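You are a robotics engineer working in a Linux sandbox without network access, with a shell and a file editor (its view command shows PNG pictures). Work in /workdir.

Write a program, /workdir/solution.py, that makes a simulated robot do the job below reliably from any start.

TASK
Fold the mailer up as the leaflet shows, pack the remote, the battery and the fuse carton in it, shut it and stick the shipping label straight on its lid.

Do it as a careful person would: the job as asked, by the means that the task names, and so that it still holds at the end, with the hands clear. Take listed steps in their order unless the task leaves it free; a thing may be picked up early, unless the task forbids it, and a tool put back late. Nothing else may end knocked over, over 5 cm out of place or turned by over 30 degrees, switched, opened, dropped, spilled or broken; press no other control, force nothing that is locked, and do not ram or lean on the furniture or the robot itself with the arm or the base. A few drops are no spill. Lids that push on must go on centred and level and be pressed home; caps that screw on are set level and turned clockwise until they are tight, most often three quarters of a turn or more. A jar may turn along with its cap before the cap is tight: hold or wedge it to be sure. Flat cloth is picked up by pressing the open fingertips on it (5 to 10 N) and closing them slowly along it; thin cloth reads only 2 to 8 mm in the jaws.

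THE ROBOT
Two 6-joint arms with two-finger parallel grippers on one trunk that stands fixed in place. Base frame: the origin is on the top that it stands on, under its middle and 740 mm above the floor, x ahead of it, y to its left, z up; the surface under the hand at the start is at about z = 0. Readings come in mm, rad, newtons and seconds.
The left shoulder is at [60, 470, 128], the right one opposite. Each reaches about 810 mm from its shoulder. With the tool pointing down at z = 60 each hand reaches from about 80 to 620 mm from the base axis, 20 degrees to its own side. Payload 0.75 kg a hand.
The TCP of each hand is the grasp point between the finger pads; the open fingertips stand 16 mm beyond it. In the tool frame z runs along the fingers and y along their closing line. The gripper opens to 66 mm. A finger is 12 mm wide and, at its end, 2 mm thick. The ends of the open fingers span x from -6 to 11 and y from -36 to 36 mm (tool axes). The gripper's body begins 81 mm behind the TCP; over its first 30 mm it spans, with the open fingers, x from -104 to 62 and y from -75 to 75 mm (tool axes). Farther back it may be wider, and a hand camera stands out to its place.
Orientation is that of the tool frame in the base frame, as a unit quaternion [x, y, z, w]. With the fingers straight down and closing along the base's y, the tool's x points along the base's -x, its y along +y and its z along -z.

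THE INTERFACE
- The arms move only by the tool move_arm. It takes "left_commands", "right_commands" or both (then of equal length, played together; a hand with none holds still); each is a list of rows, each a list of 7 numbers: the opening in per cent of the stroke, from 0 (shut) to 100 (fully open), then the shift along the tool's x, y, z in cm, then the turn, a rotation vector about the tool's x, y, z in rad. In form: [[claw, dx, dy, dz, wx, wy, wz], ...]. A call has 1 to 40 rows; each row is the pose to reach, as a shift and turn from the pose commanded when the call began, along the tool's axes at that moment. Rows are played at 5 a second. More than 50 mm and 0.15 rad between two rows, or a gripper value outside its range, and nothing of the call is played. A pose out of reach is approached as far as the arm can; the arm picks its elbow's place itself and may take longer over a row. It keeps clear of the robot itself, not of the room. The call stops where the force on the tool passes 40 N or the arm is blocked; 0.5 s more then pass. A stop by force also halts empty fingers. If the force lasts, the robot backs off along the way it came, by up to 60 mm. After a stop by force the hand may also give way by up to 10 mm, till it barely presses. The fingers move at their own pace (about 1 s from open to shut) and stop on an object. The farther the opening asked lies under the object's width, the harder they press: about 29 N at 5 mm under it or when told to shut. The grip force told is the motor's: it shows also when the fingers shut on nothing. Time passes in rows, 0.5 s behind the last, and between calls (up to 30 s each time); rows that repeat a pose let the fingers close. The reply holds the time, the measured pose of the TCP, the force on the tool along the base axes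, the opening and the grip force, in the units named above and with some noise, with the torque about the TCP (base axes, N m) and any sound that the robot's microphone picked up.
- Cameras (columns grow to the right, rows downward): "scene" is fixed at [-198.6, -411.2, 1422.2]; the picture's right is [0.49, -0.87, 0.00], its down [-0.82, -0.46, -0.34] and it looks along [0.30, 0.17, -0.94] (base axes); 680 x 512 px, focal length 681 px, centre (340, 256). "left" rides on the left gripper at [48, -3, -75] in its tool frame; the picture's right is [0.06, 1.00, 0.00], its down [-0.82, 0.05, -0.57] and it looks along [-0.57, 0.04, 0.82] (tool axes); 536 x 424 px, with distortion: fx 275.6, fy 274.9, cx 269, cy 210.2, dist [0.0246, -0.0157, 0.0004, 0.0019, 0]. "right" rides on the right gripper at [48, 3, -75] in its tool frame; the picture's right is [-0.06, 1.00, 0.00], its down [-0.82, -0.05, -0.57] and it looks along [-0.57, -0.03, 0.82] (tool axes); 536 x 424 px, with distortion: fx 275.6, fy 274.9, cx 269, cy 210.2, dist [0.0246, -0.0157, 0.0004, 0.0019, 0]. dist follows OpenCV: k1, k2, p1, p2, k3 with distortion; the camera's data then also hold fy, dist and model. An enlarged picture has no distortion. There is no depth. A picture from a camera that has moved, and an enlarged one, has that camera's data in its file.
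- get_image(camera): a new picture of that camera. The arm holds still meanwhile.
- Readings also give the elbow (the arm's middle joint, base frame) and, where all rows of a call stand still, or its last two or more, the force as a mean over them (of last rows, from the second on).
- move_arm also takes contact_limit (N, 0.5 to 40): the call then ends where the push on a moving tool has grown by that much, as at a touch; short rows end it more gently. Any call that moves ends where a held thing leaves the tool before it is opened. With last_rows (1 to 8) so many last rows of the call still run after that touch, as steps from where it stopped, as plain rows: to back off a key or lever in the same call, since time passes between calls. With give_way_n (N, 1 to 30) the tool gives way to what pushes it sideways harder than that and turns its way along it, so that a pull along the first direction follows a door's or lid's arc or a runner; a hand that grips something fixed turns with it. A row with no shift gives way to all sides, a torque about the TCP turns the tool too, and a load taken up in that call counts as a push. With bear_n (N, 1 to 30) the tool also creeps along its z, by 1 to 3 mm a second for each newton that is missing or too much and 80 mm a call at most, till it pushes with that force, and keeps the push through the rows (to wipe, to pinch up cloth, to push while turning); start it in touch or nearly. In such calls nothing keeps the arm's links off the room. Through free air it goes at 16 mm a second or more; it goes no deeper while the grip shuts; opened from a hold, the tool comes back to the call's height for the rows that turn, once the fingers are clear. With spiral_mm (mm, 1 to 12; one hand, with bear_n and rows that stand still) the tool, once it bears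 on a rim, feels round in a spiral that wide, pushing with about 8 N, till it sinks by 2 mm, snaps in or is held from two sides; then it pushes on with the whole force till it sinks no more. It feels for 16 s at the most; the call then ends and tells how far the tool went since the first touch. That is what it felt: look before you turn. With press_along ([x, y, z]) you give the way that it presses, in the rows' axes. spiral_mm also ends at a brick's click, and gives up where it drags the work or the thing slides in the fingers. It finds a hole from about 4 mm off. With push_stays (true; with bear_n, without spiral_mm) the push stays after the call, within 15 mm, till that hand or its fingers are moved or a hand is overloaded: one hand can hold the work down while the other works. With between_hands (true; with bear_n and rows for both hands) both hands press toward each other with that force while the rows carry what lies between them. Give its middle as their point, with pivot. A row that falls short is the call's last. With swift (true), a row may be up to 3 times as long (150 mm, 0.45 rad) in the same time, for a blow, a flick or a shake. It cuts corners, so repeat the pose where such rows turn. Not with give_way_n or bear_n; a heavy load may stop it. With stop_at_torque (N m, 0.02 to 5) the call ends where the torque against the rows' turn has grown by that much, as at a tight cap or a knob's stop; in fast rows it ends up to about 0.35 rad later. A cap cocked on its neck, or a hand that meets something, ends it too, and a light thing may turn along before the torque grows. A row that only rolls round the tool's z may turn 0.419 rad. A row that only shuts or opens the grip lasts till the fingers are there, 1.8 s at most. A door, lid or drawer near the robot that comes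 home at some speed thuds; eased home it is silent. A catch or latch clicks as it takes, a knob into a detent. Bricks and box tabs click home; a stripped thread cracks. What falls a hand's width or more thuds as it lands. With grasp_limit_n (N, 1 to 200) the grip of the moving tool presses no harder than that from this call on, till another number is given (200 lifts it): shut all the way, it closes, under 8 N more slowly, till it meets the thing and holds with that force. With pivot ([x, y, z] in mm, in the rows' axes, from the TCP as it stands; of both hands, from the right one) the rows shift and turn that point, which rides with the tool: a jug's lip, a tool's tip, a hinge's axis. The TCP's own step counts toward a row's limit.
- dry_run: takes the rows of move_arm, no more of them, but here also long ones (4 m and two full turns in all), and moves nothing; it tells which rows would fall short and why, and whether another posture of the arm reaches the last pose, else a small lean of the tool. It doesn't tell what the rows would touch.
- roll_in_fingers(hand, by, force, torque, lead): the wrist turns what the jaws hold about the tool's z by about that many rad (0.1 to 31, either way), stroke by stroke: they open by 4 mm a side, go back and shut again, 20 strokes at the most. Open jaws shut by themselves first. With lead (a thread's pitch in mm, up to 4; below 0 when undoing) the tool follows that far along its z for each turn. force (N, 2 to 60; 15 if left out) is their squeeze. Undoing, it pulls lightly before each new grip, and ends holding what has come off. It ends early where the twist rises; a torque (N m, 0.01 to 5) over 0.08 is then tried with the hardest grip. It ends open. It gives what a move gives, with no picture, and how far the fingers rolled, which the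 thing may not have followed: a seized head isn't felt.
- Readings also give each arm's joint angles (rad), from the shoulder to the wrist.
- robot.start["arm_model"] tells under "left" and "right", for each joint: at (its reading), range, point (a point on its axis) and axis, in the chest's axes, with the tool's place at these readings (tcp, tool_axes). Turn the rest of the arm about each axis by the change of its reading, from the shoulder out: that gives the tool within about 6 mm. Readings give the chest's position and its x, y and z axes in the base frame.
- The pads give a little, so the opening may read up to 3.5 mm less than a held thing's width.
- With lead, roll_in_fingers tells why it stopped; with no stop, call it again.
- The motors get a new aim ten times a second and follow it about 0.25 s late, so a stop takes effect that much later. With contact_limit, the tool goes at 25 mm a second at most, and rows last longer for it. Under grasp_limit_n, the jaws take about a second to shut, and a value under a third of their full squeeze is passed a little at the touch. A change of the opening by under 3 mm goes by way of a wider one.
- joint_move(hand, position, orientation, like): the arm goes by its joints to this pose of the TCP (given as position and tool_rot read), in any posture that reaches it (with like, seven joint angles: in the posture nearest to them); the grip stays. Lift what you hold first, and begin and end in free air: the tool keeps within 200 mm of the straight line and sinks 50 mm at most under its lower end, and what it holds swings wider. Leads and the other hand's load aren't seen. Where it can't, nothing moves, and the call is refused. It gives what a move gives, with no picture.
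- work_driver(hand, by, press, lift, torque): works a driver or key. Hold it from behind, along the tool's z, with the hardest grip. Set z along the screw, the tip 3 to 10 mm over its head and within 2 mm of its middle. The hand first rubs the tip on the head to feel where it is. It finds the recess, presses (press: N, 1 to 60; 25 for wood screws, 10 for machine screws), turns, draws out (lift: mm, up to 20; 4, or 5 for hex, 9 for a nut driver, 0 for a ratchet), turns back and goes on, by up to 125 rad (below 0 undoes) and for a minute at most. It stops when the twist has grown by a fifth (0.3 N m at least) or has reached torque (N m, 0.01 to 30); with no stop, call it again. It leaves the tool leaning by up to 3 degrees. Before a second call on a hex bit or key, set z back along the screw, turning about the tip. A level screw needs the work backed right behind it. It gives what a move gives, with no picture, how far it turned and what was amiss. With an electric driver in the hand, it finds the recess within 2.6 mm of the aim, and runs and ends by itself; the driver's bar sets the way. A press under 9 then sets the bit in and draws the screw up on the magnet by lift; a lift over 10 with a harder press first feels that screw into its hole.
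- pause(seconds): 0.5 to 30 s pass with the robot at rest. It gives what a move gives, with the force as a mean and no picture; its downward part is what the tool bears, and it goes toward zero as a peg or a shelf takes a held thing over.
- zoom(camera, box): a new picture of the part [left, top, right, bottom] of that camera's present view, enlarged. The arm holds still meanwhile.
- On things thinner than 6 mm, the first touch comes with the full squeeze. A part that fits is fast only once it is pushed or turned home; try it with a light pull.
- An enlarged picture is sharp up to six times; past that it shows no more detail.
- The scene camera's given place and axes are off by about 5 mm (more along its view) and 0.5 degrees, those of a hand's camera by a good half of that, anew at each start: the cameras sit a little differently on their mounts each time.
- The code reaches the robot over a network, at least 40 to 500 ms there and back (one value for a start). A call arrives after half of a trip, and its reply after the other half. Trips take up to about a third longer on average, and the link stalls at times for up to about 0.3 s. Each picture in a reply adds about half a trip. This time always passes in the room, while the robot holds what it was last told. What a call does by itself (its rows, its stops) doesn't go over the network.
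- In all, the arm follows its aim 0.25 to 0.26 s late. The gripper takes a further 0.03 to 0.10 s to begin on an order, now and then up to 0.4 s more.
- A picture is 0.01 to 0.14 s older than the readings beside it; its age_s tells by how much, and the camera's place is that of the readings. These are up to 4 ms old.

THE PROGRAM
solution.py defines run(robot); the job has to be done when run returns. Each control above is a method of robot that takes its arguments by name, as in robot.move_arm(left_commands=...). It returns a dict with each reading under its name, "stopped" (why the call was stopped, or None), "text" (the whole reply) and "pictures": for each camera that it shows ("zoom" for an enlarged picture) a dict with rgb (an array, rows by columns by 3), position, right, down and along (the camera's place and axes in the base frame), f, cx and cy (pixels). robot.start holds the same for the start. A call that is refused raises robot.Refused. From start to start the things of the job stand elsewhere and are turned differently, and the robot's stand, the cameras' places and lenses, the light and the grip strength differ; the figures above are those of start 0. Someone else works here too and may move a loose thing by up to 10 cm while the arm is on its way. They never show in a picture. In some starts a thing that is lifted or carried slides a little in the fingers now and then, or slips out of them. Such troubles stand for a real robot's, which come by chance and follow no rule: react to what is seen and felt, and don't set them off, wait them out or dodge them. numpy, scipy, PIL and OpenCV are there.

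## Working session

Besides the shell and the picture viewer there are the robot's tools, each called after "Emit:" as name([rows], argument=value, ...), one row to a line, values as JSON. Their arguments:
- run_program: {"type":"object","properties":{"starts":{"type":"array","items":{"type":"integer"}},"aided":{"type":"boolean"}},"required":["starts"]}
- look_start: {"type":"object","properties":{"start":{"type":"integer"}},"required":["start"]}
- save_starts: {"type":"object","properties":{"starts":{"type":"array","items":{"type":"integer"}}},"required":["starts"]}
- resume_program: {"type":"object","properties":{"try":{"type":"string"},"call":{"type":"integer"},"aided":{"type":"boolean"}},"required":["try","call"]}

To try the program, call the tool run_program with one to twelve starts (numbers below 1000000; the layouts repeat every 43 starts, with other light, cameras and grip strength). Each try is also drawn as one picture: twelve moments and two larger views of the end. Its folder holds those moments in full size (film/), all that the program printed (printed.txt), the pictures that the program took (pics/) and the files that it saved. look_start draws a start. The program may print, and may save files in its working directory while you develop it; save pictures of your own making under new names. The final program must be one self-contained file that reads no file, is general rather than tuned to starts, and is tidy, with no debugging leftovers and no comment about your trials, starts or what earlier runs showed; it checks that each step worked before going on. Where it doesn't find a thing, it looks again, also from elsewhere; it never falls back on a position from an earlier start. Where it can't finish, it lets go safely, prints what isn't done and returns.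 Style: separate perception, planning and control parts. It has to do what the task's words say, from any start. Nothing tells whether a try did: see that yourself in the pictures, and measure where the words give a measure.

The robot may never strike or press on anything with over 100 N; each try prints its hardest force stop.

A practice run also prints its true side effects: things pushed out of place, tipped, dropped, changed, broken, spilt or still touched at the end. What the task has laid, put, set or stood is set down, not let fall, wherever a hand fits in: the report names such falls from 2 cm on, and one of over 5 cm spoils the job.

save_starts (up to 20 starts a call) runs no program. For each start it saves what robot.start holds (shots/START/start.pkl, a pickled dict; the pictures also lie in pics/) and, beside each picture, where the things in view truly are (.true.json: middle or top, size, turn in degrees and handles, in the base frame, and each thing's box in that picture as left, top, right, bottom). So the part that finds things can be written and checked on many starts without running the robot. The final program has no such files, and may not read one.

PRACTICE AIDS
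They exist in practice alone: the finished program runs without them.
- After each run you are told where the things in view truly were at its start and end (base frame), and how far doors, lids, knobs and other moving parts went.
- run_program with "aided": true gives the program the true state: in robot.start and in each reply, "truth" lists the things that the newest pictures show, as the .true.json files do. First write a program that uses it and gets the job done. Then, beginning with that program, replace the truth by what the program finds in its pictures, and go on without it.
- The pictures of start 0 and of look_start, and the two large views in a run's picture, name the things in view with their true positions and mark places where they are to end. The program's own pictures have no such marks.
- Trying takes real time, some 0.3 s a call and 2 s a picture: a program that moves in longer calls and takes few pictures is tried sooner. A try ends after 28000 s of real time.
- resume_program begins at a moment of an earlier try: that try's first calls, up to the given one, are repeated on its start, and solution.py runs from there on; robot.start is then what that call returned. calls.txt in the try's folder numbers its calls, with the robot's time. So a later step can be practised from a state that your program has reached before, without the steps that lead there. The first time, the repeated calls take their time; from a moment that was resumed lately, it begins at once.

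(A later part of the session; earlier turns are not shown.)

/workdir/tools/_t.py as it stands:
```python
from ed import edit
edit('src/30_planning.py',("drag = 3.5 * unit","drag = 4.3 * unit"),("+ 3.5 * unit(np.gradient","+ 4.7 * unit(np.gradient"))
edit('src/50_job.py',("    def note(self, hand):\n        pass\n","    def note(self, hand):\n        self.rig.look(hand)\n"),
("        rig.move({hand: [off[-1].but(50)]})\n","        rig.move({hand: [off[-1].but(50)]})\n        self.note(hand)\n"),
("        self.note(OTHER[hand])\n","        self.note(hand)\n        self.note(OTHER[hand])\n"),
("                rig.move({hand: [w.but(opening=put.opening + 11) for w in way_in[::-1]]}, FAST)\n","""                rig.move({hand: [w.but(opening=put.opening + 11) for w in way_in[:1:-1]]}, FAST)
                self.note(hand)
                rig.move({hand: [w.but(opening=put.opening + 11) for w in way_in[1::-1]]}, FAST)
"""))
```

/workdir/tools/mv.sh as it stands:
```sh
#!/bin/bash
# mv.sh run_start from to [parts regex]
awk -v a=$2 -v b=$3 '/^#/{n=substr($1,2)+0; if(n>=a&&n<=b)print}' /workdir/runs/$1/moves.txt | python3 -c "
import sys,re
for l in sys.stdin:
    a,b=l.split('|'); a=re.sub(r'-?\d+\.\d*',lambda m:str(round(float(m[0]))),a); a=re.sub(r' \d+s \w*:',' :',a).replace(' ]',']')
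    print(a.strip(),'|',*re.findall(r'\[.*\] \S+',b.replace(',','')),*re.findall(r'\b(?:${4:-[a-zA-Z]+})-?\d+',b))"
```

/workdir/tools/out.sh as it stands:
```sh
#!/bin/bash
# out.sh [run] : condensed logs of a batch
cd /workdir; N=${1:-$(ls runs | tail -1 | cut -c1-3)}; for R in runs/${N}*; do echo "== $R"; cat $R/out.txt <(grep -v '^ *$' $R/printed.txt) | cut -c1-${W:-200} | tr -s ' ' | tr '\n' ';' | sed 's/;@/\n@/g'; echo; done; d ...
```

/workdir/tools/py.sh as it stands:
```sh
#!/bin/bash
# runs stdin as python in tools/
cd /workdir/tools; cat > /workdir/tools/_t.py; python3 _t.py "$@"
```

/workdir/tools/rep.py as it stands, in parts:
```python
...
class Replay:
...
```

Emit:
run_program(starts=[90,52,53,55], aided=true)

```text
start 90: the program ran to its end; ended at 668 s after 262 calls; force stops 6, the hardest at 40 N; side effects: none; picture: runs/037_start90/film.png
truly, at the start (base frame, mm): mailer middle [183.0, 84.0, 2.0], turned -116.0 degrees; remote middle [455.0, 262.0, 8.0], turned -47.0 degrees; mailer inside top [187.0, 82.0, 3.0], turned -116.0 degrees; battery middle [329.0, 361.0, 8.0], turned -73.0 degrees; fuse carton middle [160.0, 328.0, 8.0], turned 164.0 degrees; shipping label middle [290.0, -330.0, 75.0], turned -82.0 degrees; mailer back wall middle [268.0, 43.0, 2.0], turned to -0.0 degrees (shut 90.0, open 0.0); mailer lid middle [352.0, 2.0, 2.0], turned to -0.0 degrees (shut 90.0, open 0.0); mailer right lid wing middle [302.0, -100.0, 2.0], turned to 0.0 degrees (shut 90.0, open 0.0); mailer right back ear middle [214.0, -66.0, 2.0], turned to 0.0 degrees (shut 90.0, open 0.0); mailer tuck flap middle [432.0, -37.0, 2.0], turned to -0.0 degrees (shut 90.0, open 0.0); mailer left lid wing middle [401.0,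 104.0, 2.0], turned to 0.0 degrees (shut 90.0, open 0.0); mailer left back ear middle [320.0, 152.0, 2.0], turned to 0.0 degrees (shut 90.0, open 0.0); mailer right outer wall middle [124.0, -37.0, 2.0], turned to -0.0 degrees (shut 90.0, open 0.0); mailer right wall top middle [107.0, -71.0, 2.0], turned to 0.0 degrees (shut 90.0, open 0.0); mailer left outer wall middle [242.0, 205.0, 2.0], turned to -0.0 degrees (shut 90.0, open 0.0)
truly, at the end (base frame, mm): mailer middle [310.0, 47.0, 2.0], turned -82.0 degrees; remote middle [475.0, 341.0, 8.0], turned -47.0 degrees; mailer inside top [314.0, 48.0, 3.0], turned -82.0 degrees; battery middle [329.0, 401.0, 8.0], turned -72.0 degrees; fuse carton middle [-1.0, 229.0, 8.0], turned -136.0 degrees; shipping label middle [290.0, -330.0, 75.0], turned -82.0 degrees; mailer right lid wing middle [440.0, -50.0, 117.0], turned to 0.2 degrees (shut 90.0, open 0.0); mailer left lid wing middle [404.0, 174.0, 120.0], turned to 12.7 degrees (shut 90.0, open 0.0); mailer left inner wall middle [293.0, 170.0, 80.0], turned to 66.5 degrees (shut 90.0, open 0.0); mailer left wall top middle [290.0, 196.0, 54.0], turned to 29.5 degrees (shut 90.0, open 0.0); mailer right back ear middle [374.0, -46.0, 44.0], turned to 77.8 degrees (shut 90.0, open 0.0); mailer left back ear middle [347.0, 153.0, 44.0], turned to 78.3 degrees (shut 90.0, open 0.0); mailer left outer wall middle [293.0, 170.0, 26.0], turned to 44.2 degrees (shut 90.0, open 0.0); mailer right front ear middle [280.0, -54.0, 42.0], turned to 88.1 degrees (shut 90.0, open 0.0); mailer right inner wall middle [339.0, -162.0, 2.0], turned to 0.2 degrees (shut 90.0, open 0.0); mailer left front ear middle [253.0, 138.0, 42.0], turned to 83.5 degrees (shut 90.0, open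 0.0)
truly, parts that move: mailer back wall turns from 90 (shut) to 0 (open) degrees: -0 at the start, -0 to 92.1 on the way, 64.2 at the end; mailer lid turns from 90 (shut) to 0 (open) degrees: -0 at the start, -0.7 to 11.5 on the way, 0.4 at the end; mailer right lid wing turns from 90 (shut) to 0 (open) degrees: 0 at the start, 0 to 0.3 on the way, 0.2 at the end; mailer right back ear turns from 90 (shut) to 0 (open) degrees: 0 at the start, -10.9 to 142.2 on the way, 77.8 at the end; mailer tuck flap turns from 90 (shut) to 0 (open) degrees: -0 at the start, -14.2 to 0.8 on the way, 0.7 at the end; mailer left lid wing turns from 90 (shut) to 0 (open) degrees: 0 at the start, 0 to 28.7 on the way, 12.7 at the end; mailer left back ear turns from 90 (shut) to 0 (open) degrees: 0 at the start, -1 to 139.2 on the way, 78.3 at the end; mailer right outer wall turns from 90 (shut) to 0 (open) degrees: -0 at the start, -1.5 to 5.8 on the way, 0.3 at the end
Stopped: this kept failing: roll side left. Not done: folding the mailer, packing the items, shutting the lid, sticking the label on.

start 52: the program ran to its end; ended at 703 s after 267 calls; force stops 0; side effects: none; picture: runs/037_start52/film.png
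truly, at the start (base frame, mm): mailer middle [269.0, 60.0, 2.0], turned -78.0 degrees; remote middle [398.0, 462.0, 8.0], turned -37.0 degrees; mailer inside top [273.0, 61.0, 3.0], turned -78.0 degrees; battery middle [125.0, 290.0, 8.0], turned -126.0 degrees; fuse carton middle [331.0, 358.0, 8.0], turned -14.0 degrees; shipping label middle [330.0, -294.0, 75.0], turned -95.0 degrees; label feeder middle [373.0, -298.0, 38.0], turned -95.0 degrees; leaflet middle [619.0, -288.0, 133.0], turned -104.0 degrees; mailer left inner wall middle [224.0, 266.0, 2.0], turned to 0.0 degrees (shut 90.0, open 0.0); mailer left wall top middle [232.0, 229.0, 2.0], turned to 0.0 degrees (shut 90.0, open 0.0); mailer left outer wall middle [241.0, 191.0, 2.0], turned to -0.0 degrees (shut 90.0, open 0.0); mailer left back ear middle [334.0, 198.0, 2.0], turned to 0.0 degrees (shut 90.0, open 0.0); mailer right inner wall middle [313.0, -146.0, 2.0], turned to 0.0 degrees (shut 90.0, open 0.0); mailer left front ear middle [152.0, 159.0, 2.0], turned to -0.0 degrees (shut 90.0, open 0.0); mailer left lid wing middle [428.0, 210.0, 2.0], turned to 0.0 degrees (shut 90.0, open 0.0); mailer right wall top middle [305.0, -109.0, 2.0], turned to 0.0 degrees (shut 90.0, open 0.0)
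truly, at the end (base frame, mm): mailer middle [259.0, 33.0, 2.0], turned -101.0 degrees; remote middle [398.0, 462.0, 8.0], turned -37.0 degrees; mailer inside top [263.0, 33.0, 3.0], turned -101.0 degrees; battery middle [66.0, 272.0, 8.0], turned -125.0 degrees; fuse carton middle [289.0, 459.0, 8.0], turned 47.0 degrees; shipping label middle [330.0, -294.0, 75.0], turned -95.0 degrees; mailer right lid wing middle [275.0, -85.0, 127.0], turned to 13.4 degrees (shut 90.0, open 0.0); mailer left lid wing middle [295.0, 114.0, 123.0], turned to 90.6 degrees (shut 90.0, open 0.0); mailer tuck flap middle [288.0, 28.0, 216.0], turned to -6.0 degrees (shut 90.0, open 0.0); mailer right wall top middle [240.0, -60.0, 72.0], turned to 94.5 degrees (shut 90.0, open 0.0); mailer left wall top middle [278.0, 127.0, 73.0], turned to 80.2 degrees (shut 90.0, open 0.0); mailer right outer wall middle [240.0, -63.0, 37.0], turned to 89.6 degrees (shut 90.0, open 0.0); mailer left outer wall middle [279.0, 130.0, 37.0], turned to 89.7 degrees (shut 90.0, open 0.0); mailer lid middle [303.0, 24.0, 129.0], turned to 11.5 degrees (shut 90.0, open 0.0); mailer right back ear middle [272.0, -66.0, 35.0], turned to 89.5 degrees (shut 90.0, open 0.0); mailer right inner wall middle [241.0, -56.0, 37.0], turned to 84.9 degrees (shut 90.0, open 0.0)
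truly, parts that move: mailer left inner wall turns from 90 (shut) to 0 (open) degrees: 0 at the start, -0.1 to 108.1 on the way, 99.1 at the end; mailer left wall top turns from 90 (shut) to 0 (open) degrees: 0 at the start, -0.1 to 87.7 on the way, 80.2 at the end; mailer left outer wall turns from 90 (shut) to 0 (open) degrees: -0 at the start, -0 to 90.4 on the way, 89.7 at the end; mailer left back ear turns from 90 (shut) to 0 (open) degrees: 0 at the start, -1.1 to 141.1 on the way, 89.5 at the end; mailer right inner wall turns from 90 (shut) to 0 (open) degrees: 0 at the start, 0 to 100.7 on the way, 84.9 at the end; mailer left front ear turns from 90 (shut) to 0 (open) degrees: -0 at the start, -9.1 to 146.3 on the way, 89.5 at the end; mailer left lid wing turns from 90 (shut) to 0 (open) degrees: 0 at the start, 0 to 169.9 on the way, 90.6 at the end; mailer right wall top turns from 90 (shut) to 0 (open) degrees: 0 at the start, -0.3 to 94.9 on the way, 94.5 at the end
Stopped: this kept failing: fold wing right. Not done: folding the mailer, packing the items, shutting the lid, sticking the label on.

start 53: the program ran to its end; ended at 108 s after 56 calls; force stops 0; side effects: none; picture: runs/037_start53/film.png
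truly, at the start (base frame, mm): mailer middle [189.0, -12.0, 2.0], turned -105.0 degrees; remote middle [514.0, 148.0, 8.0], turned -38.0 degrees; mailer inside top [193.0, -13.0, 3.0], turned -105.0 degrees; battery middle [254.0, 270.0, 8.0], turned 107.0 degrees; fuse carton middle [312.0, 410.0, 8.0], turned 85.0 degrees; shipping label middle [354.0, -391.0, 75.0], turned -70.0 degrees; mailer lid middle [370.0, -59.0, 2.0], turned to -0.0 degrees (shut 90.0, open 0.0); mailer back wall middle [280.0, -36.0, 2.0], turned to -0.0 degrees (shut 90.0, open 0.0); mailer right lid wing middle [342.0, -169.0, 2.0], turned to 0.0 degrees (shut 90.0, open 0.0); mailer tuck flap middle [457.0, -81.0, 2.0], turned to -0.0 degrees (shut 90.0, open 0.0); mailer right back ear middle [248.0, -153.0, 2.0], turned to 0.0 degrees (shut 90.0, open 0.0); mailer left lid wing middle [399.0, 51.0, 2.0], turned to 0.0 degrees (shut 90.0, open 0.0); mailer left inner wall middle [242.0, 192.0, 2.0], turned to 0.0 degrees (shut 90.0, open 0.0); mailer left back ear middle [309.0, 82.0, 2.0], turned to 0.0 degrees (shut 90.0, open 0.0); mailer left wall top middle [232.0, 155.0, 2.0], turned to 0.0 degrees (shut 90.0, open 0.0); mailer left outer wall middle [222.0, 118.0, 2.0], turned to -0.0 degrees (shut 90.0, open 0.0)
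truly, at the end (base frame, mm): mailer middle [189.0, -12.0, 2.0], turned -105.0 degrees; remote middle [573.0, 66.0, 8.0], turned -36.0 degrees; mailer inside top [193.0, -13.0, 3.0], turned -105.0 degrees; battery middle [254.0, 270.0, 8.0], turned 107.0 degrees; fuse carton middle [312.0, 410.0, 8.0], turned 85.0 degrees; shipping label middle [354.0, -391.0, 75.0], turned -70.0 degrees; mailer left lid wing middle [399.0, 51.0, 2.0], turned to 0.0 degrees (shut 90.0, open 0.0); mailer left back ear middle [309.0, 82.0, 2.0], turned to 0.0 degrees (shut 90.0, open 0.0); mailer right inner wall middle [136.0, -216.0, 2.0], turned to 0.0 degrees (shut 90.0, open 0.0); mailer tuck flap middle [457.0, -81.0, 2.0], turned to -0.0 degrees (shut 90.0, open 0.0); mailer right wall top middle [145.0, -179.0, 2.0], turned to 0.0 degrees (shut 90.0, open 0.0); mailer lid middle [370.0, -59.0, 2.0], turned to -0.0 degrees (shut 90.0, open 0.0); mailer right outer wall middle [155.0, -142.0, 2.0], turned to -0.0 degrees (shut 90.0, open 0.0); mailer right back ear middle [248.0, -153.0, 2.0], turned to 0.0 degrees (shut 90.0, open 0.0); mailer right front ear middle [68.0, -106.0, 2.0], turned to -0.0 degrees (shut 90.0, open 0.0); mailer left inner wall middle [242.0, 192.0, 2.0], turned to 0.0 degrees (shut 90.0, open 0.0)
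truly, parts that move: mailer lid turns from 90 (shut) to 0 (open) degrees: -0 at the start, -0 to -0 on the way, -0 at the end; mailer back wall turns from 90 (shut) to 0 (open) degrees: -0 at the start, -0 to -0 on the way, -0 at the end; mailer right lid wing turns from 90 (shut) to 0 (open) degrees: 0 at the start, 0 to 0 on the way, 0 at the end; mailer tuck flap turns from 90 (shut) to 0 (open) degrees: -0 at the start, -0 to -0 on the way, -0 at the end; mailer right back ear turns from 90 (shut) to 0 (open) degrees: 0 at the start, 0 to 0 on the way, 0 at the end; mailer left lid wing turns from 90 (shut) to 0 (open) degrees: 0 at the start, 0 to 0 on the way, 0 at the end; mailer left inner wall turns from 90 (shut) to 0 (open) degrees: 0 at the start, 0 to 0 on the way, 0 at the end; mailer left back ear turns from 90 (shut) to 0 (open) degrees: 0 at the start, 0 to 0 on the way, 0 at the end
Stopped: this kept failing: pick up remote. Not done: placing the mailer, folding the mailer, packing the items, shutting the lid, sticking the label on.

start 55: the program ran to its end; ended at 460 s after 198 calls; force stops 1, the hardest at 42 N; side effects: none; picture: runs/037_start55/film.png
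truly, at the start (base frame, mm): mailer middle [225.0, 36.0, 2.0], turned -54.0 degrees; remote middle [504.0, 255.0, 8.0], turned -145.0 degrees; mailer inside top [228.0, 38.0, 3.0], turned -54.0 degrees; battery middle [186.0, 347.0, 8.0], turned 151.0 degrees; fuse carton middle [335.0, 422.0, 8.0], turned 38.0 degrees; shipping label middle [183.0, -327.0, 75.0], turned -88.0 degrees; mailer right outer wall middle [304.0, -72.0, 2.0], turned to -0.0 degrees (shut 90.0, open 0.0); mailer right back ear middle [372.0, -7.0, 2.0], turned to 0.0 degrees (shut 90.0, open 0.0); mailer back wall middle [301.0, 92.0, 2.0], turned to -0.0 degrees (shut 90.0, open 0.0); mailer right wall top middle [327.0, -104.0, 2.0], turned to 0.0 degrees (shut 90.0, open 0.0); mailer right front ear middle [221.0, -117.0, 2.0], turned to -0.0 degrees (shut 90.0, open 0.0); mailer front wall middle [149.0, -20.0, 2.0], turned to 0.0 degrees (shut 90.0, open 0.0); mailer right inner wall middle [350.0, -134.0, 2.0], turned to 0.0 degrees (shut 90.0, open 0.0); mailer right lid wing middle [443.0, 55.0, 2.0], turned to 0.0 degrees (shut 90.0, open 0.0); mailer lid middle [376.0, 147.0, 2.0], turned to -0.0 degrees (shut 90.0, open 0.0); mailer left back ear middle [228.0, 189.0, 2.0], turned to 0.0 degrees (shut 90.0, open 0.0)
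truly, at the end (base frame, mm): mailer middle [261.0, 66.0, 2.0], turned -78.0 degrees; remote middle [525.0, 335.0, 8.0], turned -145.0 degrees; mailer inside top [265.0, 66.0, 3.0], turned -78.0 degrees; battery middle [186.0, 347.0, 8.0], turned 151.0 degrees; fuse carton middle [335.0, 422.0, 8.0], turned 38.0 degrees; shipping label middle [183.0, -327.0, 75.0], turned -88.0 degrees; mailer right lid wing middle [378.0, -25.0, 125.0], turned to 0.3 degrees (shut 90.0, open 0.0); mailer left lid wing middle [326.0, 195.0, 126.0], turned to 10.5 degrees (shut 90.0, open 0.0); mailer left inner wall middle [237.0, 178.0, 84.0], turned to 63.0 degrees (shut 90.0, open 0.0); mailer left wall top middle [231.0, 206.0, 60.0], turned to 30.2 degrees (shut 90.0, open 0.0); mailer right back ear middle [325.0, -24.0, 42.0], turned to 77.7 degrees (shut 90.0, open 0.0); mailer right front ear middle [247.0, -40.0, 38.0], turned to 77.8 degrees (shut 90.0, open 0.0); mailer tuck flap middle [383.0, 92.0, 209.0], turned to -8.3 degrees (shut 90.0, open 0.0); mailer right inner wall middle [306.0, -141.0, 3.0], turned to 0.3 degrees (shut 90.0, open 0.0); mailer right wall top middle [298.0, -103.0, 2.0], turned to 0.3 degrees (shut 90.0, open 0.0); mailer lid middle [354.0, 86.0, 125.0], turned to -0.1 degrees (shut 90.0, open 0.0)
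truly, parts that move: mailer right outer wall turns from 90 (shut) to 0 (open) degrees: -0 at the start, -0.6 to 4.9 on the way, 0.2 at the end; mailer right back ear turns from 90 (shut) to 0 (open) degrees: 0 at the start, -10.6 to 136.9 on the way, 77.7 at the end; mailer back wall turns from 90 (shut) to 0 (open) degrees: -0 at the start, -0 to 84.8 on the way, 75.1 at the end; mailer right wall top turns from 90 (shut) to 0 (open) degrees: 0 at the start, -0.3 to 0.3 on the way, 0.3 at the end; mailer right front ear turns from 90 (shut) to 0 (open) degrees: -0 at the start, -20.2 to 145.8 on the way, 77.8 at the end; mailer front wall turns from 90 (shut) to 0 (open) degrees: 0 at the start, 0 to 143.8 on the way, 85 at the end; mailer right inner wall turns from 90 (shut) to 0 (open) degrees: 0 at the start, 0 to 0.5 on the way, 0.3 at the end; mailer right lid wing turns from 90 (shut) to 0 (open) degrees: 0 at the start, 0 to 0.4 on the way, 0.3 at the end
Stopped: this kept failing: roll side left. Not done: folding the mailer, packing the items, shutting the lid, sticking the label on.
```

```bash
cd /workdir && W=130 tools/out.sh
```

```text
== runs/037_start52
calib 10 / 10 (267,58,-78.0) gauge (1,-2,-0.1);survey rem err(1,-4,2.1) bat err(1,0,1.1) fus err(-2,-1,-0.9) lab err(0,0,0.1)
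@17 set_up; slide to [285. 105. -83.]; #20 saw battery err(-1,1,0.2); #22 saw battery err(-2,-2,0.5); park battery (64,271,54.4); #33 saw fuse carton err(0,-1,0.8); #35 saw fuse carton err(0,-2,0.4); park fuse carton (290,454,-133.7); #53 105s (287,103,-83.5) d(2,2,-0.5) ;calib 8 / 8 (287,103,-83.6) gauge (2,-1,-0.2)
@65 raise_front; by right slack 13; #79 156s (290,105,-84.5) d(-2,3,-0.9) F85 T3 feR-9 feL-9
@79 raise_back; by left slack 14; #99 208s (290,105,-83.3) d(-0,1,1.2) F78 B81 L1 T-7 wL11
@99 fold_ears; by left slack 5; #113 252s (290,104,-84.6) d(1,-1,-1.3) F73 B64 L-2 beL80 feL84
@113 fold_ears; slide to [270. 90. -76.]; #122 273s (272,90,-75.8) d(1,2,0.2) F86; #125 278s (272,90,-75.8) d(-1,0,0.1) F86; by right slack 15; #139 320s (272,90,-75.6) d(0,-0,0.1) F74 B64 beR78 feR83
@139 break_side; by left slack 13; >> 140 ["left hand out of reach, approached as far as the arm can: row 20 (row 20: the arm would meet the robot's body; short b; >> 141 ["left hand out of reach, approached as far as the arm can: row 1 (row 1: the arm would meet the robot's body; short by ; #152 347s (273,87,-76.2) d(3,1,-0.5) F86 oL24 iL2
@152 roll_side; by left slack 21; #180 407s (275,86,-76.5) d(1,1,-0.4) B84 oL88 rL71 iL116 beL75 feL81 ERR(0,0,0.2) iR-9 iL13 beL-15
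@180 break_side; slide to [270. 30. -97.]; #189 427s (270,32,-96.6) d(-2,0,0.4) F89 rR7 rL60 iL110 beL80 feL107 ERR(0,0,-0.0) rL-17 feL17; by right slack 15; #201 456s (270,33,-95.6) d(-1,-1,1.1) F90 oR27 rL64 iL100 beL85 ERR(1,-0,0.1) rL-14 beL-5
@201 roll_side; by right slack 20; >> 213 ['heard: click, click']; #218 497s (274,31,-96.8) d(1,5,-1.3) F89 oR88 rR80 iR92 beR83 feR88 rL72 iL114 feL100 ERR(0,-0,-0.2) beR-6 iL13
@218 seat_rims; by left slack 84; >> 220 ['heard: click, click']; #225 511s (275,31,-96.6) d(0,0,0.2) rR85 beR78 feR76 rL92 iL94 feL103 ERR(1,0,0.0) beR-11 rL12 beL-5
@225 fold_wing; by left slack 20; #236 540s (267,33,-96.6) d(-1,-8,0.0) F97 rR93 beR86 wR-2 rL88 beL89 feL99 wL96 ERR(-1,-8,0.0) B-5 rR12
@236 fold_wing; by right slack 32; #247 570s (252,33,-99.6) d(2,-15,-3.0) F113 L11 T5 rR77 iR109 beR82 feR98 wR-4 rL74 iL114 beL80 wL87 ERR(1,-20,-1.4) B-9 T10 iR1; #249 570s (252,33,-98.6) d(0,-0,1.0) F112 B79 L17 T-1 rR83 iR103 beR79 feR97 wR-2 rL85 iL102 beL78 feL95 wL90 ERR(1,-20,-0.4) B-; #251 570s (252,33,-99.1) d(-1,0,-0.5) F114 B78 L18 T1 rR72 iR115 beR79 feR97 wR-2 rL72 iL115 beL75 wL89 ERR(0,-20,-0.9) B-13 L10
@251 fold_wing; by right slack 28; #262 660s (239,35,-101.6) d(1,-13,-2.4) B75 L27 T-5 rR62 iR109 wR13 rL65 iL106 beL96 ERR(1,-20,0.0) B-16 L15 rR-32 iR24 beR-12 r; #264 660s (238,34,-101.4) d(1,-1,0.2) B75 L27 T-4 beR85 wR13 rL69 iL118 beL84 ERR(1,-20,0.2) B-16 L15 rR-24 iR30 beR-5 rL-12 dou; #266 660s (239,35,-101.6) d(-1,0,-0.2) B75 L27 T-5 rR62 iR110 wR12 rL63 iL109 ERR(0,-20,-0.0) B-16 L16 rR-32 iR25 beR-11 rL-17 d
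@266 fold_wing; by right slack 27;END 703s real 1471s F87 B91 L12 T-6 oR90 rR94 iR85 beR90 feR90 wR13 oL90 rL80 iL99 beL90 feL90 wL91;Stopped: this kept failing: fold wing right. Not done: folding the mailer, packing the items, shutting the lid, sticking the label;
== runs/037_start53
calib 9 / 10 (189,-10,-104.2) gauge (-2,-1,0.3);survey rem err(-4,-3,2.7) bat err(-4,2,-2.3) fus err(-1,1,-5.3) lab err(0,-0,-0.3)
@17 set_up; slide to [300. 75. -83.]; #21 saw remote err(1,-1,0.3); #23 saw remote err(1,1,-0.4); #30 saw remote err(1,-1,3.1); #32 saw remote err(1,-2,-0.7); #39 saw remote err(2,-2,-2.1); #41 saw remote err(-1,0,-0.1); #48 saw remote err(1,-2,2.1); #50 saw remote err(-1,-1,0.2);END 108s real 169s ;Stopped: this kept failing: pick up remote. Not done: placing the mailer, folding the mailer, packing the items, shutting the lid,;
== runs/037_start55
calib 10 / 10 (226,35,-53.9) gauge (1,-0,-0.1);survey rem err(5,-2,0.1) bat err(-2,1,-0.9) fus err(-1,-0,-7.9) lab err(-0,1,-1.9)
@17 set_up; slide to [315. 60. -83.]; #21 saw remote err(-0,1,-0.1); #23 saw remote err(-0,3,-0.1); park remote (527,331,-145.2); #40 80s (316,60,-84.5) d(1,1,-1.5) ;calib 8 / 8 (316,60,-84.5) gauge (1,-0,-0.2)
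@52 raise_front; by right slack 37; #66 129s (318,58,-84.5) d(1,2,0.1) F-1
@66 raise_front; by right slack 38; #80 169s (319,58,-84.6) d(-0,1,-0.2) F85 feR-8 feL-8
@80 raise_back; by left slack 11; #100 220s (319,58,-83.8) d(0,-0,0.9) F79 B80 L2 T-11 wL12
@100 fold_ears; by left slack 28; #114 262s (319,57,-84.6) d(1,-0,-0.8) F73 B64 L-2 beL80 feL84
@114 fold_ears; by right slack 22; #128 305s (317,58,-84.4) d(-0,-1,0.2) F74 beR77 feR83
@128 break_side; by left slack 8; #140 329s (318,55,-85.2) d(3,1,-0.8) F86 oL24
@140 roll_side; by left slack 2; #168 388s (322,55,-89.3) d(0,4,-4.1) B78 oL50 rL44 iL63 beL75 feL69 ERR(0,0,0.0) beL-5 feL-15
@168 roll_side; slide to [255. 90. -83.]; #177 410s (257,92,-83.5) d(-1,3,-0.5) T-11 rL33 iL67 beL72 ERR(1,0,0.1) rL-12 beL-9; by left slack 10; >> 193 ['stopped in row 3 (left hand): the force on the tool passed its limit at 42 N (the readings are from after the stop); t; #197 449s (261,63,-77.9) d(29,1,5.5) B73 feR78 oL50 rL24 iL72 beL82 feL88
@197 roll_side; by left slack 36;END 460s real 933s F85 B75 T-8 beR78 feR78 oL90 rL30 iL63 beL81 feL84 wL10;Stopped: this kept failing: roll side left. Not done: folding the mailer, packing the items, shutting the lid, sticking the label ;
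== runs/037_start90
calib 10 / 10 (186,88,-116.0) gauge (-5,1,-0.1);survey rem err(-0,-3,2.1) bat err(1,-1,-1.9) fus err(-1,0,1.1) lab err(-2,0,-2.9)
@17 set_up; slide to [300. 75. -83.]; #20 saw remote err(2,-4,0.1); #22 saw remote err(2,-5,-0.1); park remote (476,341,132.8); #33 saw battery err(2,-4,0.3); #35 saw battery err(2,-5,0.1); park battery (328,402,107.0); >> 47 ['stopped in row 9 (left hand): the force on the tool passed its limit at 40 N (the readings are from after the stop); th; #51 109s (185,89,-115.9) d(-28,-112,-32.9) feR-33 beL3 feL3; #54 117s (185,89,-116.0) d(-0,-0,-0.1) L-3 T10 feL3 wL3; #56 saw fuse carton err(-0,-2,0.0); #58 saw fuse carton err(-1,-2,0.2); park fuse carton (5,234,44.1); >> 70 ['stopped in row 9 (left hand): the force on the tool passed its limit at 40 N (the readings are from after the stop); th; #74 167s (185,89,-115.9) d(-28,-112,-32.9) T-1 feR-33; #77 175s (185,89,-116.1) d(-0,-1,-0.2) ; >> 80 ['stopped in row 9 (left hand): the force on the tool passed its limit at 40 N (the readings are from after the stop); th; #84 199s (186,89,-115.9) d(-28,-112,-32.9) T-1 feR-39 wL0; #87 207s (185,90,-116.1) d(-0,-1,-0.2) ; >> 90 ['stopped in row 10 (left hand): the force on the tool passed its limit at 40 N (the readings are from after the stop); t; #94 230s (187,90,-115.7) d(-28,-111,-32.7) L-0 T-1 feR-37; #97 239s (186,90,-115.9) d(-0,-1,-0.2) ; >> 100 ['stopped in row 10 (left hand): the force on the tool passed its limit at 40 N (the readings are from after the stop); ; #104 262s (187,91,-115.8) d(-30,-110,-32.8) L-0 T-1 feR-38 wL0; #107 271s (187,92,-116.0) d(-1,-1,-0.1) ; #115 296s (301,74,-83.2) d(1,1,-0.2) ;calib 8 / 8 (301,74,-83.2) gauge (-3,3,0.0)
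@127 raise_front; by right slack 23; #141 348s (304,73,-83.5) d(1,2,-0.3) F86 T3 feR-9 feL-9
@141 raise_back; by left slack 5; #161 400s (305,73,-82.2) d(0,1,1.3) F78 B81 L2 T-1 wL14
@161 fold_ears; by left slack 23; #175 445s (303,71,-83.3) d(2,-2,-1.1) F73 B65 L-2 T3 beL78 feL83
@175 fold_ears; by right slack 12; #189 490s (303,71,-83.1) d(-0,-1,0.2) F74 beR80 feR85
@189 break_side; by left slack 10; #201 516s (304,70,-83.6) d(1,1,-0.5) F86 rR-6 iR3 oL25 iL1
@201 roll_side; by left slack 7; #229 577s (306,72,-84.4) d(-2,2,-0.8) B85 T-1 oL88 rL54 iL74 beL82 feL81 ERR(-0,-0,-0.2) rL-16 iL-33 beL-8 feL-8
@229 roll_side; by left slack 55; >> 247 ['stopped in row 2 (left hand): the force on the tool passed its limit at 40 N (the readings are from after the stop); t; #251 624s (313,51,-82.1) d(22,6,2.3) B81 rR-1 iR0 beR78 feR68 oL51 rL10 iL85 beL83 feL87 ERR(0,0,0.0) rL-20 iL18
@251 fold_ears; by right slack 42; #261 658s (313,50,-82.2) d(0,-0,-0.1) F73 B64 L-1 T2 feR89 oL45 rL17 iL79 beL77 feL85 ERR(1,-0,0.0) rL-12 iL12
@261 roll_side; by left slack 4;END 668s real 1292s F73 B64 beR78 feR88 oL44 rL30 iL66 beL78 feL84 wL13;Stopped: this kept failing: roll side left. Not done: folding the mailer, packing the items, shutting the lid, sticking the label ;
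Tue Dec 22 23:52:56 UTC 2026
```

```bash
cd /workdir && tools/mv.sh 037_start53 24 28 ZZ | cut -c1-60; tools/mv.sh 037_start90 46 47 ZZ;  tools/mv.sh 037_start90 109 111 ZZ; for x in "037_start52 162 178" "037_start55 150 166" "037_start90 211 227"; do echo $x; tools/mv.sh $x 'F|B|oL|rL|iL|beL|feL' | sed 's/ :[0-9]*//' | cut -c1-150; done
```

```text
#24 :1871 l[-235 275 42] e[2 -1 1] F[1 2 2] w66 | [189 -12 2
#25 :1872 l[-235 276 7] e[2 0 1] F[1 2 2] w66 | [189 -12 2] 
#26 :1873 l[-235 276 5] e[2 0 -1] F[0 3 2] w43 | [189 -12 2]
#27 :1874 l[-235 275 33] e[2 -1 -5] F[0 0 -4] w43 | [189 -12
#28 :1877 l[-234 275 61] e[3 -1 -5] F[1 1 -4] w66 | [189 -12
#46 96s slide l[-167 -75 15] e[-3 0 -1] F[2 0 4] w0 r[164 75 18] e[0 0 2] F[-2 -1 4] w0 | [183 84 2] -116
#47 99s slide l[-163 -71 1] e[0 0 0] F[2 1 0] w0 r[158 67 0] e[0 0 0] F[-5 -2 5] w0 | [183 84 2] -116
#109 281s slide l[-162 -74 16] e[2 1 0] F[-1 1 3] w0 r[165 75 16] e[1 0 0] F[-2 0 3] w0 | [185 87 2] -116
#110 284s slide l[-152 -63 0] e[1 1 0] F[-3 -2 -1] w0 r[156 65 -1] e[2 0 0] F[4 2 2] w0 | [183 85 2] -116
#111 288s slide l[-128 -28 0] e[0 0 0] F[-7 -11 7] w0 r[60 246 0] e[0 -1 0] F[13 0 8] w0 | [298 70 2] -83
037_start52 162 178
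#162 l[-78 -2 67] e[-2 0 -1] F[-5 -1 4] w56 r[49 -6 3] e[-1 -1 0] F[-5 2 24] w0 | [274 89 2] -76 F84 B79 oL85 rL78 iL15 beL95 feL89
#163 r[70 -7 84] e[0 1 -6] F[0 1 -3] w0 | [274 89 2] -76 F84 B79 oL86 rL78 iL15 beL96 feL89
#164 r[103 -21 37] e[1 0 0] F[-1 0 2] w34 | [274 89 2] -76 F84 B79 oL86 rL78 iL15 beL96 feL89
#165 r[102 -21 36] e[0 0 -2] F[-2 1 4] w3 | [274 84 2] -76 F84 B79 oL82 rL78 iL18 beL88 feL88
#166 r[97 -15 33] e[0 1 2] F[5 -5 6] w3 | [275 89 2] -74 F88 B79 oL86 rL78 iL14 beL96 feL89
#167 r[95 -21 93] e[-1 -2 -4] F[0 1 -4] w26 | [275 89 2] -74 F88 B79 oL86 rL78 iL14 beL95 feL89
#168 r[104 24 40] e[1 0 0] F[0 1 3] w34 | [275 89 2] -74 F88 B79 oL86 rL78 iL14 beL95 feL89
#169 r[103 23 38] e[0 0 -1] F[-3 -1 4] w4 | [276 85 2] -75 F86 B80 oL83 rL79 iL16 beL88 feL89
#170 r[98 19 35] e[1 4 5] F[-2 3 11] w3 | [276 84 2] -75 F86 B83 oL81 rL82 iL14 beL88 feL88
#171 l[-80 -2 42] e[1 1 1] F[-3 0 2] w36 | [276 84 2] -75 F86 B83 oL89 rL88 iL55 beL89 feL89
#172 l[-92 -1 36] e[2 1 2] F[9 2 1] w15 | [274 88 2] -76 F86 B83 oL89 rL78 iL93 beL89 feL89
#173 l[-93 -1 37] e[2 1 2] F[10 3 0] w14 | [274 89 2] -76 F86 B84 oL89 rL76 iL95 beL89 feL90
#174 l[-93 -1 36] e[2 1 1] F[5 2 16] w14 | [274 89 2] -76 F86 B83 oL89 rL76 iL96 beL89 feL90
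#175 l[-96 -2 33] e[-1 0 -2] F[-7 0 17] w13 | [274 87 2] -76 F86 B84 oL90 rL72 iL108 beL90 feL90
#176 l[-95 -3 35] e[0 -1 0] F[6 1 -2] w16 | [275 88 5] -76 oL90 rL77 iL103 beL90 feL90
#177 l[-95 -2 35] e[0 0 0] F[5 1 0] w45 | [275 88 5] -76 oL90 rL77 iL103 beL90 feL90
#178 l[-230 15 251] e[0 0 0] F[-1 -2 -2] w66 r[228 14 252] e[-2 -2 2] F[4 -7 -5] w66 | [275 89 2] -76 F86 B84 oL90 rL77 iL103 beL90
037_start55 150 166
#150 l[-76 -3 67] e[0 0 -2] F[-5 -3 2] w56 r[50 -6 3] e[0 -1 0] F[-5 2 24] w0 | [318 56 2] -85 F84 B78 oL87 rL75 iL17 beL95 feL89
#151 r[69 -6 86] e[-1 2 -4] F[-1 0 -4] w0 | [318 56 2] -85 F84 B78 oL87 rL75 iL17 beL96 feL89
#152 r[103 -21 38] e[1 0 1] F[-1 1 3] w34 | [318 56 2] -85 F84 B78 oL87 rL75 iL17 beL95 feL89
#153 r[103 -20 37] e[0 1 0] F[0 -1 3] w3 | [316 50 2] -84 F83 B79 oL84 rL76 iL19 beL89 feL88
#154 r[97 -14 33] e[1 2 2] F[6 -3 6] w3 | [317 55 2] -83 F88 B79 oL87 rL76 iL17 beL96 feL89
#155 r[96 -19 94] e[0 0 -4] F[0 1 -4] w26 | [317 55 2] -83 F86 B79 oL87 rL76 iL17 beL95 feL89
#156 r[103 24 39] e[1 1 0] F[-2 0 3] w34 | [317 55 2] -83 F87 B79 oL87 rL76 iL17 beL95 feL89
#157 r[103 23 38] e[1 0 -1] F[-1 -2 4] w4 | [319 50 2] -84 F85 B79 oL83 rL77 iL19 beL88 feL89
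#158 r[97 20 36] e[1 4 5] F[-1 3 12] w3 | [319 49 2] -84 F85 B82 oL83 rL81 iL17 beL88 feL88
#159 l[-80 -3 40] e[1 0 -1] F[-4 -3 2] w34 | [319 49 2] -84 F86 B82 oL88 rL77 iL70 beL89 feL89
#160 l[-92 -4 33] e[2 -2 -2] F[9 4 1] w13 | [317 54 2] -85 F85 B82 oL90 rL72 iL101 beL90 feL90
#161 l[-93 -4 33] e[2 -2 -2] F[6 2 -1] w11 | [317 55 2] -85 F85 B82 oL90 rL70 iL106 beL90 feL90
#162 l[-94 -4 33] e[1 -2 -2] F[5 1 19] w10 | [317 55 2] -85 F85 B82 oL90 rL69 iL109 beL90 feL90
#163 l[-96 -4 31] e[-1 -2 -4] F[-10 -3 16] w13 | [317 55 2] -85 F85 B82 oL90 rL71 iL109 beL90 feL90
#164 l[-96 -3 32] e[-1 -1 -3] F[6 3 -1] w17 | [323 60 10] -89 F85 oL90 rL68 iL107 beL90 feL90
#165 l[-95 -2 34] e[0 0 -1] F[6 3 -1] w45 | [324 61 10] -90 F85 oL89 rL67 iL92 beL89 feL89
#166 l[-227 15 251] e[3 0 1] F[-1 -3 -2] w66 r[231 17 249] e[1 2 -1] F[3 -4 -4] w66 | [322 57 2] -89 F85 B78 oL51 rL45 iL63 beL81 feL84
037_start90 211 227
#211 l[-78 -3 68] e[-2 -1 -1] F[-5 -2 4] w56 r[49 -8 2] e[-1 -3 0] F[-2 1 22] w0 | [301 66 2] -83 F80 B78 oL85 rL75 iL18 beL95 feL88
#212 r[69 -9 86] e[-1 0 -4] F[0 -1 -4] w0 | [301 66 2] -83 F80 B78 oL86 rL74 iL19 beL96 feL88
#213 r[103 -21 38] e[0 1 1] F[-1 1 4] w34 | [301 66 2] -83 F80 B78 oL86 rL74 iL19 beL95 feL88
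#214 r[103 -21 36] e[0 0 -1] F[0 1 4] w3 | [299 63 2] -83 F80 B78 oL84 rL74 iL21 beL92 feL88
#215 r[98 -15 33] e[1 1 3] F[7 -5 5] w3 | [300 68 2] -82 F84 B78 oL87 rL74 iL17 beL99 feL89
#216 r[97 -19 94] e[0 0 -3] F[0 0 -3] w26 | [300 68 2] -82 F84 B78 oL87 rL74 iL17 beL99 feL89
#217 r[103 24 40] e[0 1 1] F[-2 1 3] w34 | [300 68 2] -82 F84 B78 oL87 rL74 iL17 beL99 feL89
#218 r[102 23 40] e[-1 0 1] F[-2 -2 4] w4 | [302 62 2] -82 F84 B78 oL83 rL76 iL20 beL88 feL88
#219 r[97 19 36] e[1 4 5] F[1 1 9] w3 | [302 61 2] -83 F84 B84 oL82 rL78 iL18 beL88 feL88
#220 l[-80 -2 41] e[1 1 -1] F[-5 -2 0] w36 | [303 62 2] -83 F85 B85 oL89 rL92 iL51 beL89 feL89
#221 l[-92 -2 37] e[2 0 3] F[7 2 0] w15 | [301 66 2] -84 F85 B85 oL89 rL78 iL92 beL89 feL89
#222 l[-92 -2 37] e[3 0 2] F[9 2 1] w15 | [301 66 2] -84 F85 B85 oL89 rL78 iL92 beL89 feL89
#223 l[-92 -2 37] e[3 0 2] F[7 2 16] w15 | [301 66 2] -84 F85 B85 oL89 rL78 iL92 beL89 feL89
#224 l[-94 -3 34] e[1 -1 -1] F[-7 -1 18] w16 | [301 65 2] -83 F85 B85 oL90 rL69 iL107 beL92 feL92
#225 l[-95 -1 35] e[0 1 0] F[7 3 -2] w16 | [301 70 11] -84 oL90 rL70 iL107 beL90 feL90
#226 l[-95 -1 35] e[0 1 0] F[5 2 -1] w45 | [301 70 11] -84 oL90 rL70 iL107 beL90 feL90
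#227 l[-231 17 250] e[-1 2 0] F[-2 -3 -2] w65 r[231 19 251] e[1 4 1] F[4 -6 -5] w66 | [302 69 2] -84 F85 B85 oL90 rL70 iL107 beL90 feL90
```

```bash
cd /workdir && tools/mv.sh 037_start53 29 46 ZZ | cut -d'|' -f1; tools/mv.sh 037_start55 55 61 'F' | cut -c1-150;  tools/mv.sh 037_start52 226 234 'B|L|wL' | cut -c1-150; tools/py.sh <<'E'
from rep import *
R=Replay('037_start53'); last=None
for e in R.log:
    for t in e[3].get('truth') or []:
        if t['name']=='remote' and (t['centre'],t['yaw'])!=last: last=(t['centre'],t['yaw']); print(e[0],last,end='; ')
np.set_printoptions(precision=2)
R=Replay('037_start90')
for n in (46,47): print(R.byn[n][3]['left_joint angles'],R.byn[n][3]['left_position'])
R=Replay('037_start52')
for n in (140,141): print([l for l in R.byn[n][3]['text'].split('\n') if 'reach' in l],R.byn[n][3]['left_position'])
E
```

```text
#29 :1821 l[-278 246 159] e[1 0 -6] F[3 8 2] w66 
#31 :1821 l[-167 310 86] e[1 -1 1] F[-2 -7 0] w66 
#33 :1871 l[-188 298 34] e[-17 -49 -7] F[-2 -5 0] w66 
#34 :1872 l[-185 309 16] e[-14 -38 10] F[0 3 15] w65 
#35 :1873 l[-184 310 16] e[-13 -37 10] F[2 7 14] w44 
#36 :1874 l[-189 298 24] e[-18 -49 -14] F[1 -1 -2] w44 
#37 :1877 l[-191 294 49] e[-19 -52 -17] F[3 10 0] w66 
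#38 :1821 l[-171 285 154] e[0 1 -7] F[5 13 4] w66 
#40 :1821 l[-202 325 82] e[0 0 -2] F[-3 -6 -1] w66 
#42 :1871 l[-197 301 31] e[-23 -44 -10] F[0 1 1] w66 
#43 :1872 l[-193 310 16] e[-18 -35 10] F[-5 -10 7] w66 
#44 :1873 l[-192 312 16] e[-18 -34 10] F[1 3 10] w43 
#45 :1874 l[-196 302 28] e[-22 -44 -10] F[6 12 0] w43 
#46 :1877 l[-198 298 56] e[-24 -48 -10] F[-1 -2 -2] w66 
#55 :1076 l[48 32 5] e[-2 0 3] F[-5 -6 25] w0 | [316 60 2] -84
#56 :1078 r[49 -101 17] e[-1 2 2] F[0 0 3] w66 | [316 60 2] -84
#57 :1079 r[53 -96 6] e[2 0 1] F[5 -19 4] w66 l[48 32 5] e[-2 0 3] F[-3 5 28] w0 | [316 60 2] -84
#58 :1080 r[62 -46 54] e[12 21 -10] F[8 -3 -1] w66 l[49 33 5] e[-1 2 3] F[-4 2 26] w0 | [318 60 2] -84
#59 :1082 r[49 -76 72] e[-1 0 -3] F[0 0 -4] w66 l[49 34 5] e[-1 2 3] F[2 3 27] w0 | [318 60 2] -84
#60 :1083 r[48 -108 20] e[-2 0 2] F[-2 1 2] w66 | [318 60 2] -84
#226 :1257 l[-168 34 139] e[1 0 0] F[1 -1 2] w66 r[5 -14 94] e[0 -1 0] F[7 -1 -2] w0 | [275 34 2] -96 B84 wL11
#227 :1258 r[6 -12 14] e[1 1 -1] F[-1 0 2] w0 | [275 34 2] -96 B84 wL11
#228 :1258 r[6 -12 3] e[1 1 1] F[-4 0 25] w0 | [275 34 2] -96 B84 wL11
#229 :1259 l[-138 116 136] e[-1 -3 6] F[-1 -4 -1] w66 | [275 34 2] -96 B84 wL11
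#230 :1260 l[-66 63 137] e[1 2 1] F[-4 -7 1] w66 r[6 -12 3] e[1 1 1] F[-4 2 24] w0 | [275 34 2] -96 B89 L-3 wL126
#232 :1261 l[-41 67 136] e[0 1 -1] F[-1 -3 -2] w22 | [275 34 2] -96 B89 L-4 wL170
#233 :1262 l[-170 37 138] e[0 1 0] F[2 5 -2] w66 r[6 -12 3] e[1 1 1] F[-3 2 24] w0 | [275 34 2] -96 B89 wL94
#234 :1264 l[-229 16 250] e[1 1 0] F[-2 -2 -3] w66 r[227 13 252] e[-3 -2 2] F[3 -3 -3] w66 | [275 34 2] -96 B89 wL94
0 ([514.0, 148.0, 8.0], -38.0); 24 ([568.0, 69.0, 8.0], -37.0); 34 ([574.0, 65.0, 8.0], -37.0); 35 ([566.0, 71.0, 8.0], -37.0); 36 ([558.0, 76.0, 8.0], -37.0); 37 ([568.0, 69.0, 8.0], -37.0); 43 ([573.0, 65.0, 8.0], -37.0); 44 ([565.0, 71.0, 8.0], -37.0); 45 ([564.0, 72.0, 8.0], -37.0); 46 ([572.0, 66.0, 8.0], -37.0); 52 ([575.0, 64.0, 8.0], -37.0); 53 ([569.0, 69.0, 8.0], -37.0); 54 ([567.0, 71.0, 8.0], -36.0); 55 ([573.0, 66.0, 8.0], -36.0); [0.934, -0.312, 0.0, 2.649, 0.068, 0.564, 1.482] [189.8, 282.2, 29.9]
[0.942, -0.251, 0.0, 2.667, 0.068, 0.469, 1.482] [192.3, 278.0, 16.0]
["left hand out of reach, approached as far as the arm can: row 20 (row 20: the arm would meet the robot's body; short by 5.0 mm and 0.0 rad)"] [188.9, 310.7, 41.4]
["left hand out of reach, approached as far as the arm can: row 1 (row 1: the arm would meet the robot's body; short by 9.0 mm and 0.0 rad)"] [188.8, 310.8, 41.1]
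```

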